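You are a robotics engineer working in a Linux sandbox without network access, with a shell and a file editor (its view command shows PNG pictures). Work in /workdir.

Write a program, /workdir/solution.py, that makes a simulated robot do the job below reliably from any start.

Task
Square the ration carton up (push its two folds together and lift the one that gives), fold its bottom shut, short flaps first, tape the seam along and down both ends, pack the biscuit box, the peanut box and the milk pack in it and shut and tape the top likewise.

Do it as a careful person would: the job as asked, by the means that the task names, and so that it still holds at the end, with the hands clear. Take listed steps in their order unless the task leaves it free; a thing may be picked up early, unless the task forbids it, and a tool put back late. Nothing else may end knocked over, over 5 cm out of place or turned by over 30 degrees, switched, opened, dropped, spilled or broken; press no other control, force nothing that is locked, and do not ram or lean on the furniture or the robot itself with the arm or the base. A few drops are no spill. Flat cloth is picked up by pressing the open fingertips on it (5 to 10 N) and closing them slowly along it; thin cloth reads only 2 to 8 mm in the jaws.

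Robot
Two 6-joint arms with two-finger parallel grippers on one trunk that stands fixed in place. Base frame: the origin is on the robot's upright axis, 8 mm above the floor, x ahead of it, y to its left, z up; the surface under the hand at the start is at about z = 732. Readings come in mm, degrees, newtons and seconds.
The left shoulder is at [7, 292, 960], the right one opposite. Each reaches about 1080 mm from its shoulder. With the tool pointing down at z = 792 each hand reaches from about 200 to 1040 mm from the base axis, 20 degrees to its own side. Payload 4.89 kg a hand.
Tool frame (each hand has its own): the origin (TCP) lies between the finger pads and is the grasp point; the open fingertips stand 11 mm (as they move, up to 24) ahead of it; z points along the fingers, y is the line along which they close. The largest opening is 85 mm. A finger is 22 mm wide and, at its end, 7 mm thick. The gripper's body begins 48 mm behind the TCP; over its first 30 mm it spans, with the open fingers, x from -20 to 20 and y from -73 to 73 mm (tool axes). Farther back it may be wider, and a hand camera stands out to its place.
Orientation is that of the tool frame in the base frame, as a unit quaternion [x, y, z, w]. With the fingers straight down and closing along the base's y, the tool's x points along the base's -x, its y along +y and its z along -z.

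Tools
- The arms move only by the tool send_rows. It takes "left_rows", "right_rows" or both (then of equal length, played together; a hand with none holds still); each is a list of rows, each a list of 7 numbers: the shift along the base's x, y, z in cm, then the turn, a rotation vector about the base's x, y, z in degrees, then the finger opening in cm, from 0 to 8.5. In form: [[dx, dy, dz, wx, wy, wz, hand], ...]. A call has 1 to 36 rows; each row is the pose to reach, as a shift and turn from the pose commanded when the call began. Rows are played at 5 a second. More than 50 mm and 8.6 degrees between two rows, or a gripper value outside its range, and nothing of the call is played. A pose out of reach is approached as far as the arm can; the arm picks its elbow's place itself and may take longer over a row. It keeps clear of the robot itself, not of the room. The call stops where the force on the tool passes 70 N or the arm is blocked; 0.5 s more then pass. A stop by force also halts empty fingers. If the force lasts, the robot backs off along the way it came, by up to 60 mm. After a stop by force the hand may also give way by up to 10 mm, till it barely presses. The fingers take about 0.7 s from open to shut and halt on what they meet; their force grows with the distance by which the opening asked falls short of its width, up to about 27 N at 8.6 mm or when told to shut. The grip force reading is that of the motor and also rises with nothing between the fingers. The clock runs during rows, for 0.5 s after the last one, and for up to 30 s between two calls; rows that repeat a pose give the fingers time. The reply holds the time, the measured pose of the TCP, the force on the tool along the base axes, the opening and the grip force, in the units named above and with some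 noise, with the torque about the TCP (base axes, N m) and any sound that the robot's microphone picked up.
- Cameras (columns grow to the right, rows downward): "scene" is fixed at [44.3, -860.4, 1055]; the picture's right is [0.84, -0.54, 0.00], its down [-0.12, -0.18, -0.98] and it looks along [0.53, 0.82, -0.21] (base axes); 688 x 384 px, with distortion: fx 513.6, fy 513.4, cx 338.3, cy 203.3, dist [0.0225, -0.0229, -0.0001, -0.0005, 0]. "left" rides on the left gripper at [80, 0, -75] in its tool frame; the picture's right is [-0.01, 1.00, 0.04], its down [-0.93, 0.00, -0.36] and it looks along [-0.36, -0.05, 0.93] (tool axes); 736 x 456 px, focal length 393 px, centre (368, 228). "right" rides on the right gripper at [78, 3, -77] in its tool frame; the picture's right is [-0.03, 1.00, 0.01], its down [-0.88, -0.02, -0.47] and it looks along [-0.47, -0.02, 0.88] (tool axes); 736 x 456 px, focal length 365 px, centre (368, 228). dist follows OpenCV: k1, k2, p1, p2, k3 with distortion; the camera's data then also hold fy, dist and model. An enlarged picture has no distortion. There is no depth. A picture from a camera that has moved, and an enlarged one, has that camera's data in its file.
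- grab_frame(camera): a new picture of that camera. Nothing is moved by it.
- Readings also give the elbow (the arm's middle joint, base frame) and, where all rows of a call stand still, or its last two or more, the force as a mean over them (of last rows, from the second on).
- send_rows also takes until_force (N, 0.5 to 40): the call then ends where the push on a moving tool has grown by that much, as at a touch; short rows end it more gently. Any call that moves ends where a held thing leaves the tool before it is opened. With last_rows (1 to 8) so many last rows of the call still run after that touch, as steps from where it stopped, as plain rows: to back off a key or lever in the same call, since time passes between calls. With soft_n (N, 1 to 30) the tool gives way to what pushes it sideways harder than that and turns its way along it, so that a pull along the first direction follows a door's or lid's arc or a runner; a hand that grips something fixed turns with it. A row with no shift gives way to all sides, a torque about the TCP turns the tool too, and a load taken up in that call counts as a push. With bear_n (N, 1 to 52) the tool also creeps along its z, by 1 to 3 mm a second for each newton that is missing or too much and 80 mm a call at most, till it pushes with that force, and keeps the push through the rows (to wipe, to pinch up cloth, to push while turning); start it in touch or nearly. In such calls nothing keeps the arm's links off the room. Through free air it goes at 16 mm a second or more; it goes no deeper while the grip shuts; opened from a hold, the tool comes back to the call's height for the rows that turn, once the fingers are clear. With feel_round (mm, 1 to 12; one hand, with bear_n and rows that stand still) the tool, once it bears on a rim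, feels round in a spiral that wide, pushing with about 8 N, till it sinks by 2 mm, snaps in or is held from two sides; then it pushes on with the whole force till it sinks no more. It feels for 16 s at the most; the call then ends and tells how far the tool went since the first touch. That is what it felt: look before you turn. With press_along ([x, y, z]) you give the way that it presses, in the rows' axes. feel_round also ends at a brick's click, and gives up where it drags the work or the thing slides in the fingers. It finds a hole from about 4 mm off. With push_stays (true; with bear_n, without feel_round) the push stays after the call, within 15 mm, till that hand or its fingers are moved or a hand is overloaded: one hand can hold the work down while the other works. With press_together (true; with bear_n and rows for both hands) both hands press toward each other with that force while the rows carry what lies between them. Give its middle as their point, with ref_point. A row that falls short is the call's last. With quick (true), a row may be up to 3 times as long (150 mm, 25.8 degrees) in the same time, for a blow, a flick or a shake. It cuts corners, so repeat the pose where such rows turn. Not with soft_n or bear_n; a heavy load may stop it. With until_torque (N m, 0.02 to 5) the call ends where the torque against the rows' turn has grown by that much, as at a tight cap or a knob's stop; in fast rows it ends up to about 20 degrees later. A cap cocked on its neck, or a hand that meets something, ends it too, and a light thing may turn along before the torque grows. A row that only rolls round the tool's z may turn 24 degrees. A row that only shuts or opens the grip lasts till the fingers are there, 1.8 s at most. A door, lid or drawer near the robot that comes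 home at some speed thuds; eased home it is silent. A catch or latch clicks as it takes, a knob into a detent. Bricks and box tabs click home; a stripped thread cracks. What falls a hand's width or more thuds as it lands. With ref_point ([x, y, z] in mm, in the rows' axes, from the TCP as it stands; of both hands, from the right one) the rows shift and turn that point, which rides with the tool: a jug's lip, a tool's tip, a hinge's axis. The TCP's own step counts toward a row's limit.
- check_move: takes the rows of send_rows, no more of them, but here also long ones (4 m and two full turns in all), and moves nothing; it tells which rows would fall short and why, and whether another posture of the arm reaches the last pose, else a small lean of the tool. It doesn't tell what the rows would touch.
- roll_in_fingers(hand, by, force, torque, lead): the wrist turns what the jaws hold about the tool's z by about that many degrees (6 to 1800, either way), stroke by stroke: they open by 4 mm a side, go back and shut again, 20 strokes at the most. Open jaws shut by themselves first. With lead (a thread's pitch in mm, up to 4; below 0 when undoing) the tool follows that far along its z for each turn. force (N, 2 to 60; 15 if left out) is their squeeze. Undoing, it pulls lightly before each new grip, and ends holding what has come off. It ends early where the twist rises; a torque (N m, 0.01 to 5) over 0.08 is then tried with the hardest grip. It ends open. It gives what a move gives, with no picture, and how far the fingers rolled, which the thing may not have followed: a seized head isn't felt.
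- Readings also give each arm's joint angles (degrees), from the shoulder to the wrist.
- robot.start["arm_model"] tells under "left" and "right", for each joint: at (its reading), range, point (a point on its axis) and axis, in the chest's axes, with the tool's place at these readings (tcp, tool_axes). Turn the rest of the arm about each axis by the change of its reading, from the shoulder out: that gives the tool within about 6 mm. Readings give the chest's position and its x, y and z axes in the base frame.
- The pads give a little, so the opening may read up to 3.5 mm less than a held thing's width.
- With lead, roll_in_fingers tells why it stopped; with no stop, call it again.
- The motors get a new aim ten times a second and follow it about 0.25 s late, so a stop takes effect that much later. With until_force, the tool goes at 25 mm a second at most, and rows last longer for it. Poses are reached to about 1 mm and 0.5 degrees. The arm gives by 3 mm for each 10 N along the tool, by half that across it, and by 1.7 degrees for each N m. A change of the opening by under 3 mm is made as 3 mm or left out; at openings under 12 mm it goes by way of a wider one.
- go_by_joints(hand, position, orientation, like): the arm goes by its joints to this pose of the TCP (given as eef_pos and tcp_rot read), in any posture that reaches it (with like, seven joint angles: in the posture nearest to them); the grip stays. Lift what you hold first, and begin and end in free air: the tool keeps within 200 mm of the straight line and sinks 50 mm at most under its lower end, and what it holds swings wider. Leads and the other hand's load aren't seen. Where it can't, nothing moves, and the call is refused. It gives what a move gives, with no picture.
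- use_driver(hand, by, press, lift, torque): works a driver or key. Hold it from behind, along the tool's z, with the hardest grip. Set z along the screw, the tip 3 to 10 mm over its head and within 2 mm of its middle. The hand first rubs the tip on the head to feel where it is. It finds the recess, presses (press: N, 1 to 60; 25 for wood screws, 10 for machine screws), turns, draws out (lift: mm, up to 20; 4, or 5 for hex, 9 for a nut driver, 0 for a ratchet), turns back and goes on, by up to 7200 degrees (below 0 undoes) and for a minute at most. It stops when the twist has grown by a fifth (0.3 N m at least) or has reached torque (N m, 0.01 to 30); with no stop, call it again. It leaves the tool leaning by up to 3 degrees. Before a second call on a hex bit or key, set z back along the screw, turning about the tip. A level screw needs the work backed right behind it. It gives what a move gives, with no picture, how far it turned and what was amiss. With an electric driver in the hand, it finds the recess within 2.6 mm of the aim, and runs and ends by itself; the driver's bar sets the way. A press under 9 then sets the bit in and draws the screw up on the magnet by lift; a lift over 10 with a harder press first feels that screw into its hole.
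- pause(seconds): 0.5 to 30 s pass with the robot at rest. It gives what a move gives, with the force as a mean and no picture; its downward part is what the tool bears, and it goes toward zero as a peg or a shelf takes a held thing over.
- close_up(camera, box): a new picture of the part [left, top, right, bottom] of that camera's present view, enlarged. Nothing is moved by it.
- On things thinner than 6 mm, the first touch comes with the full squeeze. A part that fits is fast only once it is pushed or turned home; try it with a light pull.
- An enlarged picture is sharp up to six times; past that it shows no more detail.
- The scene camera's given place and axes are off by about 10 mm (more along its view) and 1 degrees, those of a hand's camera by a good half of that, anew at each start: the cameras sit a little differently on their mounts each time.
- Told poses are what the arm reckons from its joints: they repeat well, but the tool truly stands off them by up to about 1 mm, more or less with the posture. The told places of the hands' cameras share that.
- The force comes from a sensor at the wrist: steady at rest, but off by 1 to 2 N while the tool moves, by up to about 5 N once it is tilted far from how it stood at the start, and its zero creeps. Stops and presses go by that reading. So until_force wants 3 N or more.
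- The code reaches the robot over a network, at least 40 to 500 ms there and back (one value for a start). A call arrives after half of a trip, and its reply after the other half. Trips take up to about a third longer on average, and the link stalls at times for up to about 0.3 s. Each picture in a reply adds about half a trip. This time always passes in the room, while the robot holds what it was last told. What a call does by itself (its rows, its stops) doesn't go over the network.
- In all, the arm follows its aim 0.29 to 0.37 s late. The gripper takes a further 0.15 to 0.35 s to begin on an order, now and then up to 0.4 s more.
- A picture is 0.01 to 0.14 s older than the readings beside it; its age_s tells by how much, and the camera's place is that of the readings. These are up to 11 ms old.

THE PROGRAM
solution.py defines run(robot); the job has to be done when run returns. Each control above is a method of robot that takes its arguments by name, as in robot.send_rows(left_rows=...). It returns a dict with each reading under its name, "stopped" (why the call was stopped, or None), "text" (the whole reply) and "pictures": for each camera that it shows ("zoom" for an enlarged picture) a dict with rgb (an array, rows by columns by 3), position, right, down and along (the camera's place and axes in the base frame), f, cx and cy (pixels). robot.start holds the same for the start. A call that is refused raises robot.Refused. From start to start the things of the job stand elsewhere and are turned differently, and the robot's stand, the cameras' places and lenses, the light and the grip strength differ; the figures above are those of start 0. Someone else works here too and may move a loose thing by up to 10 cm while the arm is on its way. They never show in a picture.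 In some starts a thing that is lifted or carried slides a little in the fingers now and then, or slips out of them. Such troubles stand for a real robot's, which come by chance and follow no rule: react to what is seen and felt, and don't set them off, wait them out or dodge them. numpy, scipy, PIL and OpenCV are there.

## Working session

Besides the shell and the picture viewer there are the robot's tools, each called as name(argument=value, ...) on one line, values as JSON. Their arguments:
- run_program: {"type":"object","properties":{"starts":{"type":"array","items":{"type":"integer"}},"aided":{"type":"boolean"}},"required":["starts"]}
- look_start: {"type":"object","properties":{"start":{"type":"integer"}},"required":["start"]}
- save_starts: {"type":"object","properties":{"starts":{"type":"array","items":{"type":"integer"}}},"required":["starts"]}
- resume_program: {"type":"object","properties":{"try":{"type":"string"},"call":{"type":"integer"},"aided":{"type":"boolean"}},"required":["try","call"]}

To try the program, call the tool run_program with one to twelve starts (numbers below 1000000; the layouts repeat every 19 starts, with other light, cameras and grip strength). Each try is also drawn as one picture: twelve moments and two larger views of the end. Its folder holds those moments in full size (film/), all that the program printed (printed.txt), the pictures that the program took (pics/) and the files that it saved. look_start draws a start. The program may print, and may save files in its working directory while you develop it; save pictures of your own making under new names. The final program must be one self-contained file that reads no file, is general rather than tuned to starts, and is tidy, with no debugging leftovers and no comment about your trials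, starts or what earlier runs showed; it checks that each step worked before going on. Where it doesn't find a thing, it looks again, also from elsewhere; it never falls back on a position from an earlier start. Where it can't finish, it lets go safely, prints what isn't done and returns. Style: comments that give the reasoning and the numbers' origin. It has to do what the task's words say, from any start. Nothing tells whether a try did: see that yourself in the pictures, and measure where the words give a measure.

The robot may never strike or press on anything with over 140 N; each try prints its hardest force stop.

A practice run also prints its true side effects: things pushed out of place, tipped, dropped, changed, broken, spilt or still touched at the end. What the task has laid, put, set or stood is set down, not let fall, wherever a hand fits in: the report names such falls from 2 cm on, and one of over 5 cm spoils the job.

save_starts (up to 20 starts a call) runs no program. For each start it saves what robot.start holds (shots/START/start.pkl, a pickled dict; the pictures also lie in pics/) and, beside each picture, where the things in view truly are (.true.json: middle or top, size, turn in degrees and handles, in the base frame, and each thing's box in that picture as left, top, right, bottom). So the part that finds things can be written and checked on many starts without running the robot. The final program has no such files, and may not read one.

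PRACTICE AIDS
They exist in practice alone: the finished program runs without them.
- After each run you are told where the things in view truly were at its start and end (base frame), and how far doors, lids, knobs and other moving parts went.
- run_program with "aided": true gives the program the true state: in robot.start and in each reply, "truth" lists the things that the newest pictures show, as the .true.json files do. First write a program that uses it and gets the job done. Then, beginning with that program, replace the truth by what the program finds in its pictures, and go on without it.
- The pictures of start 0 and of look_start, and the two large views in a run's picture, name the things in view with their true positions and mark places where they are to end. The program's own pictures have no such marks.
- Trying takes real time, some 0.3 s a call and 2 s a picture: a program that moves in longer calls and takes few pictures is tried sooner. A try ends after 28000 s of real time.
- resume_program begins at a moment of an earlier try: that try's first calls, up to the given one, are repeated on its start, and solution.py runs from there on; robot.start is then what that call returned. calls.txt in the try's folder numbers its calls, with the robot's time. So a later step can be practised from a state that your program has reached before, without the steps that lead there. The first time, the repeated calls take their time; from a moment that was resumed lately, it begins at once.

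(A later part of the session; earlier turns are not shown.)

```bash
cd /workdir && wc -l src/* && grep -n "^def \|^class \|    def " src/c_plan.py
```

```text
   251 src/a_geo.py
   229 src/b_paths.py
   362 src/c_plan.py
   365 src/d_vision.py
   211 src/e_hands.py
   199 src/f_scene.py
   598 src/g_job.py
  2215 total
6:def footprint(length, width, z, count=12):
14:def tool_with(opening, load=None, balls=None):
21:class Step:
25:    def __init__(self, path, choices, tools, limit=lambda *option: ENOUGH):
32:    def best(self, frame, blocks):
42:def both(opening):
46:def erecting_steps(order):
48:    def squaring(aside):
51:    def standing_up(lean, tilt):
58:def turning_step(quarters, ways):
59:    def over(*option):
68:def closing_steps(rim):
72:    def short(*option):
75:    def long(tilt):
78:    def first(along, azimuth, tilt, elevation):
82:    def second(along, tilt, elevation):
94:class Slide:
98:    def __init__(self, start, rim, period):
101:    def best(self, frame, blocks):
119:class Bench:
122:    def __init__(self, height, points):
126:    def room(self, points):
131:def room_among(blocks, points):
135:def choose(candidates, steps, blocks):
153:def plan_erecting(bench, flat, order, blocks):
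167:def by_right_hand(path, choices, frame, blocks):
172:def gun_reach(gun):
177:class Towing(Slide):
181:    def __init__(self, gun):
184:    def best(self, frame, blocks):
191:def toward_arm(pose):
196:def plan_readying(gun, blocks):
207:def plan_returning(gun, home, blocks):
214:def plan_raking(gun, pack, blocks):
219:    def path(aside, *option):
227:def gun_raising(gun, grip, blocks):
236:def plan_fetching(gun, lie, home, blocks):
238:    def best(path, frame, *choices):
250:def facing(carton):
255:def plan_work(bench, carton, rim, blocks):
262:    def candidates(mm, degrees):
278:def plan_drag(route, blocks):
285:def best_hand(path, choices, opening, frame, blocks):
295:def plan_pinch(route, rim, blocks):
305:def plan_packing(thing, end, carton, blocks):
307:    def in_carton(azimuth, pitch, offset, side):
310:    def path(*option):
319:def opened_carton(frame):
325:class Picking:
328:    def __init__(self, thing, end):
331:    def best(self, frame, blocks):
337:def plan_filling(bench, carton, goods, blocks):
348:def plan_nudge(bench, box, end, carton, blocks):
350:    def packing(frame, others):
```

```bash
cd /workdir && cat src/c_plan.py
```

```text
# ---------------------------------------------------------------------------------- the planner

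ENOUGH = 35.0               # more room than this is no better


def footprint(length, width, z, count=12):
    """An outline with enough points inside it that none of the goods fits between them."""
    return np.vstack([outline(part * length, part * width, z, int(count * part ** 2) + 1) for part in (1, 0.7, 0.4, 0.1)])


CARTON_FOOT = footprint(2 * END, 2 * SIDE, 16)


def tool_with(opening, load=None, balls=None):
    """A hand's balls, with those of a load whose pose in the tool's frame is given."""
    if load is None:
        return hand_balls(opening)
    return np.vstack([hand_balls(opening), np.c_[apply(load, balls[:, :3]), balls[:, 3]]])


class Step:
    """The ways to do one step, the preferred values of each option first. path(*option) gives a few
    key postures. Where a way is poor in itself, limit(*option) is the most that its room counts for."""

    def __init__(self, path, choices, tools, limit=lambda *option: ENOUGH):
        self.options = list(itertools.product(*choices))
        self.cost = np.array([sum(ranks) for ranks in itertools.product(*(range(len(c)) for c in choices))])
        self.paths = np.array([path(*option) for option in self.options])
        self.limits = np.array([limit(*option) for option in self.options])
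        self.tools = tools

    def best(self, frame, blocks):
        """The room that the best way leaves with the work at that frame, and that way. Every tight gap
        counts against a way, so that one which all ways share does not hide the others."""
        poses = frame @ self.paths
        found = gaps({hand: poses[:, :, k] for k, hand in enumerate(self.tools)}, self.tools, blocks, frame[2, 3])
        least = np.vstack([found.reshape(-1, *poses.shape[:2]).min(2), self.limits])
        pick = np.argmax(least.min(0) + np.minimum(least - 10, 0).sum(0) - self.cost)
        return least[:, pick].min(), self.options[pick]


def both(opening):
    return {hand: hand_balls(opening) for hand in HANDS}


def erecting_steps(order):
    """order is 1 where the fold that gives lies at the right hand, else -1."""
    def squaring(aside):
        return shift(y=aside) @ np.array([fold_grip(-9), opened_to(50), opened_to(90), opened_to(135), *off_folds()])[:, ::order]

    def standing_up(lean, tilt):
        return np.concatenate(quarter_turn(END, TUBE_PROFILE, -1, lean, tilt))[[1, 3, 7, 12, -2, -1], ::order]

    return {"square": Step(squaring, [(0, 15, -15, 30, -30)], both(SHUT)),
            "stand": Step(standing_up, [(0, 10, -10, 20, -20), (35, 45)], both(SQUEEZE_OPENING))}


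def turning_step(quarters, ways):
    def over(*option):
        return np.concatenate([np.concatenate(turn_over_parts(k, *option))[[0, 1, 4, 7, 10, 12, -2, -1]] for k in quarters])

    return Step(over, [ways, (0, 12, -12, 24, -24, 36, -36), (33, 45)], both(SQUEEZE_OPENING))


SPREADING = Step(lambda tilt: [spread_at(-25, tilt), spread_at(90, tilt)], [(12, 20, 28)], both(SHUT))


def closing_steps(rim):
    """Folding and taping whichever side of the carton is up."""
    tools = {"left": hand_balls(OPEN), "right": tool_with(HANDLE_SIZE[1], inv(GUN_GRIP), GUN_BALLS)}

    def short(*option):
        return [shift(z=air) @ np.array(short_flaps_at(rim, angle, *option)) for angle, air in ((-15, 40), (90, 0), (130, 0))]

    def long(tilt):
        return [long_flaps_at(rim, angle, tilt) for angle in (OUTSIDE[rim], 90)]

    def first(along, azimuth, tilt, elevation):
        return [[straddle(rim, along, azimuth, tilt), gun @ GUN_GRIP]
                for gun in tape_start(rim, elevation)[2:] + [gun_at(HANDOVER, top_of(rim) + 12, elevation)]]

    def second(along, tilt, elevation):
        return [[steady(rim, along, tilt), gun @ GUN_GRIP]
                for gun in (gun_at(AT_WALL, rim, elevation), gun_at(AT_WALL, rim - TAB, elevation), tape_end(rim)[0])]

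    # The flatter the gun meets the near end, the harder a weak grip can press the roller on it.
    worth = {26: ENOUGH, 32: 12, 38: 0, BLADE_CLEAR: -4}
    return {"tape end": Step(second, [(-40, -10), (35, 20, 45), list(worth)], tools, lambda *option: worth[option[-1]]),
            "tape start": Step(first, [(80, 55), (0, -20, -35), (28, 18, 36), (86, 81, 91)], tools),
            "short": Step(short, [(0, 1), (15, 28, 2, -10), (15, 28, 2, -10)], both(SHUT)),
            "long": Step(long, [(24, 34)], both(SHUT))}


class Slide:
    """The way to slide a thing with that rim over the table: straight, or round a corner."""
    DETOURS = np.array(list(itertools.product((0, -20, 20, -45, 45), (0, -20, 20, -45, 45), (0.5, 0.15))))

    def __init__(self, start, rim, period):
        self.start, self.rim, self.period = start, rim, period

    def best(self, frame, blocks):
        """As for a step; the way is a list of poses. Gliding past a thing takes a quarter of the room
        that working beside it does, and it need not keep farther off than it begins."""
        first = np.array([*self.start[:2, 3], yaw_of(self.start)])
        change = np.array([*(frame - self.start)[:2, 3], wrap(yaw_of(frame) - first[2], self.period)])
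        if abs(change).max() < 1:
            return ENOUGH, []
        vias = first + self.DETOURS[:, 2:] * change + self.DETOURS * (1, 1, 0)
        ways = np.hstack([np.linspace(first, vias, 6, axis=1), np.linspace(vias, first + change, 8, axis=1)[:, 1:]])
        x, y, yaw = np.moveaxis(ways[..., None], 2, 0)
        flat = x + 1j * y + np.exp(1j * np.radians(yaw)) * (self.rim @ (1, 1j, 0))
        points = np.stack([flat.real, flat.imag, 0 * flat.real + frame[2, 3] + self.rim[:, 2]], -1)
        apart = np.array([block.distance(points).min(2) for block in blocks])
        room = np.minimum(4 * np.maximum(apart, apart - apart[..., :1] + 4)[..., 1:].min((0, 2)), ENOUGH)
        pick = np.argmax(room - norm(self.DETOURS[:, :2], axis=1) / 15)
        return room[pick], [place(x, y, frame[2, 3], yaw) for x, y, yaw in (first, vias[pick], first + change)]


class Bench:
    """What is known of the table: its height, and that it reaches under all that was found on it."""

    def __init__(self, height, points):
        self.height = height
        self.sides = ConvexHull(np.asarray(points)[:, :2]).equations

    def room(self, points):
        """Enough where all the points are on the table, and fast less where they may hang over."""
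        return ENOUGH - 3 * max(0, (points[:, :2] @ self.sides[:, :2].T + self.sides[:, 2]).max())


def room_among(blocks, points):
    return min(block.distance(points).min() for block in blocks)


def choose(candidates, steps, blocks):
    """Of (frame, cost, room for the carton) pick the one whose tightest step has the most room for its cost.
    Returns that room, the frame and the way to do each step."""
    best, worth, names = (-np.inf, None, None), -np.inf, list(steps)
    for frame, cost, room in sorted(candidates, key=lambda c: c[1] - c[2]):
        ways = {}
        for name in list(names):
            if room - cost <= worth:
                break
            spare, ways[name] = steps[name].best(frame, blocks)
            room = min(room, spare)
            if room - cost <= worth and name != "slide":    # this step will likely rule out the next one too
                names.insert(0, names.pop(names.index(name)))
        if room - cost > worth:
            best, worth = (room, frame, ways), room - cost
    return best


def plan_erecting(bench, flat, order, blocks):
    """Where to square the carton and stand it up: where it lies, or after a short drag."""
    middle, rim = flat @ FLAT_MIDDLE, apply(FLAT_MIDDLE, footprint(*FLAT_SIZE, count=20))
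    candidates = [(flat, 0, ENOUGH)]
    for dx, dy, off in itertools.product(range(-100, 201, 20), range(-120, 121, 20), range(-30, 31, 10)):
        there = place(middle[0, 3] + dx, middle[1, 3] + dy, bench.height, off - 90 * order) @ inv(FLAT_MIDDLE)
        # The flaps may hang over the table's edge; the wall that the carton will rest on may not.
        room = min(bench.room(apply(there, np.vstack([outline(LENGTH, 2 * SIDE), (LENGTH / 2 + WIDTH, 0, 0)]))),
                   4 * room_among(blocks, apply(there, rim)))
        if room > 10:
            candidates.append((there, 6 + np.hypot(dx, dy) / 50 + abs(wrap(yaw_of(there) - yaw_of(flat))) / 30, room))
    return choose(candidates, {**erecting_steps(order), "slide": Slide(flat, rim, 360)}, blocks)


def by_right_hand(path, choices, frame, blocks):
    """The room and the way for a step that the right hand does alone."""
    return Step(lambda *option: np.array(path(*option))[:, None], choices, {"right": hand_balls(50)}).best(frame, blocks)


def gun_reach(gun):
    """The arm's room for picking the gun up from there."""
    return by_right_hand(lambda: [shift(z=OVER[1]) @ GUN_GRIP, GUN_GRIP], [], gun, [])[0]


class Towing(Slide):
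    """Sliding the lying gun by its handle; the way is the route and the grip."""
    GRIPS = [gun_grip(0), gun_grip(30), shift(-15) @ butt_grip(50, 0)]

    def __init__(self, gun):
        super().__init__(gun, np.vstack([block.corners() for block in gun_blocks(shift())]), 360)

    def best(self, frame, blocks):
        room, route = super().best(frame, blocks)
        moves = inv(frame) @ np.array([shift(z=OVER[1]) @ self.start, *route, frame, shift(z=OVER[1]) @ frame])
        spare, (grip,) = by_right_hand(lambda grip: moves @ grip, [self.GRIPS], frame, blocks)
        return min(room, spare), (route, grip)


def toward_arm(pose):
    line = (ARM_BASE["right"] - pose[:3, 3]) * (1, 1, 0)
    return line / norm(line)


def plan_readying(gun, blocks):
    """The room and the way for towing the gun to the nearest place that it can well be picked up from."""
    candidates = []
    for far, angle in itertools.product(range(0, 281, 40), range(-90, 91, 15)):
        there = shift(*far * toward_arm(gun)) @ swung(gun, angle)
        if gun_reach(there) > 25 and len(gun_raising(there, GUN_GRIP, [])) > 6:
            candidates.append((there, far / 20 + abs(angle) / 10, ENOUGH))
    room, _, ways = choose(candidates, {"slide": Towing(gun)}, blocks)
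    return room, ways and ways["slide"]


def plan_returning(gun, home, blocks):
    """The way for towing it home, or as near to there as the arm reaches."""
    candidates = [(shift(*far * toward_arm(home)) @ home @ turn(Z, angle), np.hypot(far / 10, angle / 6), 8)
                  for far, angle in itertools.product(range(0, 41, 10), range(-24, 25, 6))]
    return choose(candidates, {"slide": Towing(gun)}, blocks)[2]["slide"]


def plan_raking(gun, pack, blocks):
    """The grip on the pack, and the path that swings the gun till its butt points within 15 degrees of the arm."""
    azimuth = np.degrees(np.arctan2(*toward_arm(gun)[1::-1]))
    askew = wrap(azimuth + 180 - yaw_of(gun))

    def path(aside, *option):
        return raking(gun, askew - 15 * np.sign(askew), pack.size, azimuth + aside, *option)

    _, side = by_right_hand(lambda side: [shift(z=height) @ rake_grip(pack.size, side) for height in (0, 130)], [(0, 180)], pack.pose, blocks)
    _, way = by_right_hand(lambda *option: inv(gun) @ path(*option), [(0, 10, -10), (60, 68), (90, -90)], gun, blocks)
    return rake_grip(pack.size, *side), path(*way), swung(gun, askew - 15 * np.sign(askew))


def gun_raising(gun, grip, blocks):
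    """The right hand's path that stands the gun on its nose, as steeply as there is room for. Held level
    in the air, the heavy roll would twist the handle between the pads."""
    path = np.array([gun @ NOSE @ shift(z=angle / 8) @ turn(Y, angle) @ inv(NOSE) @ grip for angle in range(0, 81, 8)])
    room = np.minimum(*clearance({"right": [path, shift(z=40) @ path]}, {"right": hand_balls(HANDLE_SIZE[1])}, blocks, gun[2, 3]))
    count = max(1, np.argmin(np.append(room >= min(room[0], 12), False)))
    return [*path[:count], shift(z=40) @ path[count - 1]]


def plan_fetching(gun, lie, home, blocks):
    """For a gun that has fallen: the right hand's grip on it once it hangs, and the paths that hoist it and lay it at home."""
    def best(path, frame, *choices):
        room, way = by_right_hand(path, choices, frame, blocks)
        return room, frame @ np.array(path(*way))

    plans = []
    for roll in (0, 180):
        rooms, paths = zip(best(lambda *way: gun_hoisting(lie, roll, *way), gun, (0, 15, -15, 30, -30, 45, -45), (150, 75, 0, -60)),
                           best(lambda slant: gun_laying(roll, slant), home, (30, 15, 45, 0)))
        plans.append((min(rooms) + sum(rooms) / 10, butt_grip(90, roll), *paths))
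    return max(plans, key=lambda plan: plan[0])[1:]


def facing(carton):
    """The standing carton's two ends are alike; let x be the one that points toward the robot."""
    return carton @ turn(Z, 180 * (abs(wrap(yaw_of(carton) - 210)) > 90))


def plan_work(bench, carton, rim, blocks):
    """A place and turn of the carton at which it can be shut and taped and, if it is bottom up, turned over."""
    steps, swept = {**closing_steps(rim), "slide": Slide(carton, CARTON_FOOT, 180)}, CARTON_FOOT
    if rim == RIM_INVERTED:     # its flaps swing out as it turns over
        steps["over"] = turning_step((0, 1), (1, -1))
        swept = np.vstack([footprint(2 * SPAN, 2 * SIDE, 16), outline(340, 2 * SIDE, 150)])

    def candidates(mm, degrees):
        grid = itertools.product(range(360, 841, mm), range(-360, 61, mm), range(160, 261, degrees))
        for x, y, yaw in [(*carton[:2, 3], yaw_of(facing(carton))), *grid]:
            there = place(x, y, bench.height, yaw)
            room, effort = bench.room(apply(there, CARTON_FOOT)), norm((there - carton)[:2, 3]) / 80
            if room > 0:
                room = min(room, room_among(blocks, apply(there, swept)))
            if rim == RIM_UPRIGHT and effort:       # once it is full it is best left alone
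                room, effort = min(room, 20), effort + 7 + abs(wrap(yaw - yaw_of(carton), 180)) / 5
            if room > 0:
                yield there, effort, room

    plan = choose(candidates(24, 10), steps, blocks)
    return plan if plan[0] > 6 else choose(candidates(12, 5), steps, blocks)


def plan_drag(route, blocks):
    """The two hands' grip, in the flat's frame, for sliding it along a route."""
    moves = inv(route[0]) @ np.array(route)
    step = Step(lambda *option: moves[:, None] @ drag_grip(*option), [(0, 25, -25, 180, 155, 205, 50, -50), (25, 35)], both(SHUT))
    return drag_grip(*step.best(route[0], blocks)[1])


def best_hand(path, choices, opening, frame, blocks):
    """Which hand does a step alone, the other one being parked: the room, the hand and the way."""
    results = []
    for hand in HANDS:
        step = Step(lambda *option: np.array(path(*option))[:, None], choices, {hand: hand_balls(opening)})
        room, way = step.best(frame, blocks)
        results.append((room, hand, way))
    return max(results, key=lambda result: result[0] + 5 * (result[1] == "left"))


def plan_pinch(route, rim, blocks):
    """The hand and its grip on a flap for sliding the standing carton along a route. At the top, only
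    the short flaps stay upright."""
    moves = inv(route[0]) @ np.array([pose for pose, in refine([[pose] for pose in route[:1] + route], 60, 20)])
    flaps = (90, 270, 0, 180) if rim == RIM_INVERTED else (0, 180)
    _, hand, way = best_hand(lambda *option: moves @ flap_pinch(rim, *option), [flaps, (90, -90), (0, 25, -25)],
                             40, route[0], blocks)
    return hand, flap_pinch(rim, *way)


def plan_packing(thing, end, carton, blocks):
    """For one of the goods: the room, the hand, its grip in the thing's frame and its pose in the carton."""
    def in_carton(azimuth, pitch, offset, side):
        return goods_slot(end, side - azimuth) @ goods_grip(thing.size, azimuth, pitch, offset)

    def path(*option):
        taking, placing = inv(carton) @ thing.pose @ goods_grip(thing.size, *option[:3]), in_carton(*option)
        return [taking, shift(z=60) @ taking, shift(z=130) @ taking, shift(z=OVER_SLOT) @ placing]

    choices = [(0, 180), (14,), (8,)] if thing.size[2] < 60 else [(0, 180, 90, 270), (0, 15, 28), (0,)]
    room, hand, way = best_hand(path, choices + [(90, -90)], np.median(thing.size) + 8, carton, blocks)
    return room, hand, goods_grip(thing.size, *way[:3]), in_carton(*way)


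def opened_carton(frame):
    """The upright carton's body, its spread long flaps and its upright short ones."""
    return [Block(frame, (2 * END, 2 * SIDE, RIM_UPRIGHT + FLAP - SHORT_DROP)),
            Block(frame @ shift(z=RIM_UPRIGHT + 10), (LENGTH, 2 * SIDE + 112, 40))]


class Picking:
    """The step of packing one of the goods from beside the opened carton."""

    def __init__(self, thing, end):
        self.thing, self.end = thing, end

    def best(self, frame, blocks):
        # Its neighbours are as near wherever the carton stands, so only the leaflet counts here.
        tall = [block for block in blocks if block.size[2] > 60 and block is not self.thing]
        return 12 + plan_packing(self.thing, self.end, frame, tall + opened_carton(frame))[0], None


def plan_filling(bench, carton, goods, blocks):
    """The room and the route, if any is needed, to where the gripper can get at all the goods, each given with its slot."""
    candidates = [(carton, 0, ENOUGH)]
    for dx, dy, yaw in itertools.product(range(-120, 81, 40), range(-160, 161, 40), (0, -30, 30)):
        there = shift(dx, dy) @ carton @ turn(Z, yaw)
        candidates.append((there, 12 + np.hypot(dx, dy) / 20 + abs(yaw) / 10, bench.room(apply(there, CARTON_FOOT))))
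    steps = {"slide": Slide(carton, CARTON_FOOT, 360), "spread": SPREADING, **{end: Picking(thing, end) for thing, end in goods}}
    room, _, ways = choose(candidates, steps, blocks)
    return room, ways["slide"]


def plan_nudge(bench, box, end, carton, blocks):
    """Where to drag a box that lies too near to something for the fingers: the hand, its pose on the box and the route."""
    def packing(frame, others):
        return 12 + plan_packing(Block(frame, box.size), end, carton, others)[0], None

    rim, candidates = footprint(*box.size[:2], 16), []
    for far, azimuth in itertools.product((25, 50, 80, 120), range(0, 360, 30)):
        there = box.pose @ shift(far * cosd(azimuth), far * sind(azimuth))
        candidates.append((there, far / 10, bench.room(apply(there, rim))))
    route = choose(candidates, {"slide": Slide(box.pose, rim, 360), "pack": types.SimpleNamespace(best=packing)}, blocks)[2]["slide"]
    moves = inv(box.pose) @ np.array([shift(z=OVER[0]) @ box.pose, *route])
    _, hand, way = best_hand(lambda *option: moves @ box_drag(box.size, *option), [range(0, 360, 45), (0, 25, 45, -25)],
                             SHUT, box.pose, blocks)
    return hand, box_drag(box.size, *way), route
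```

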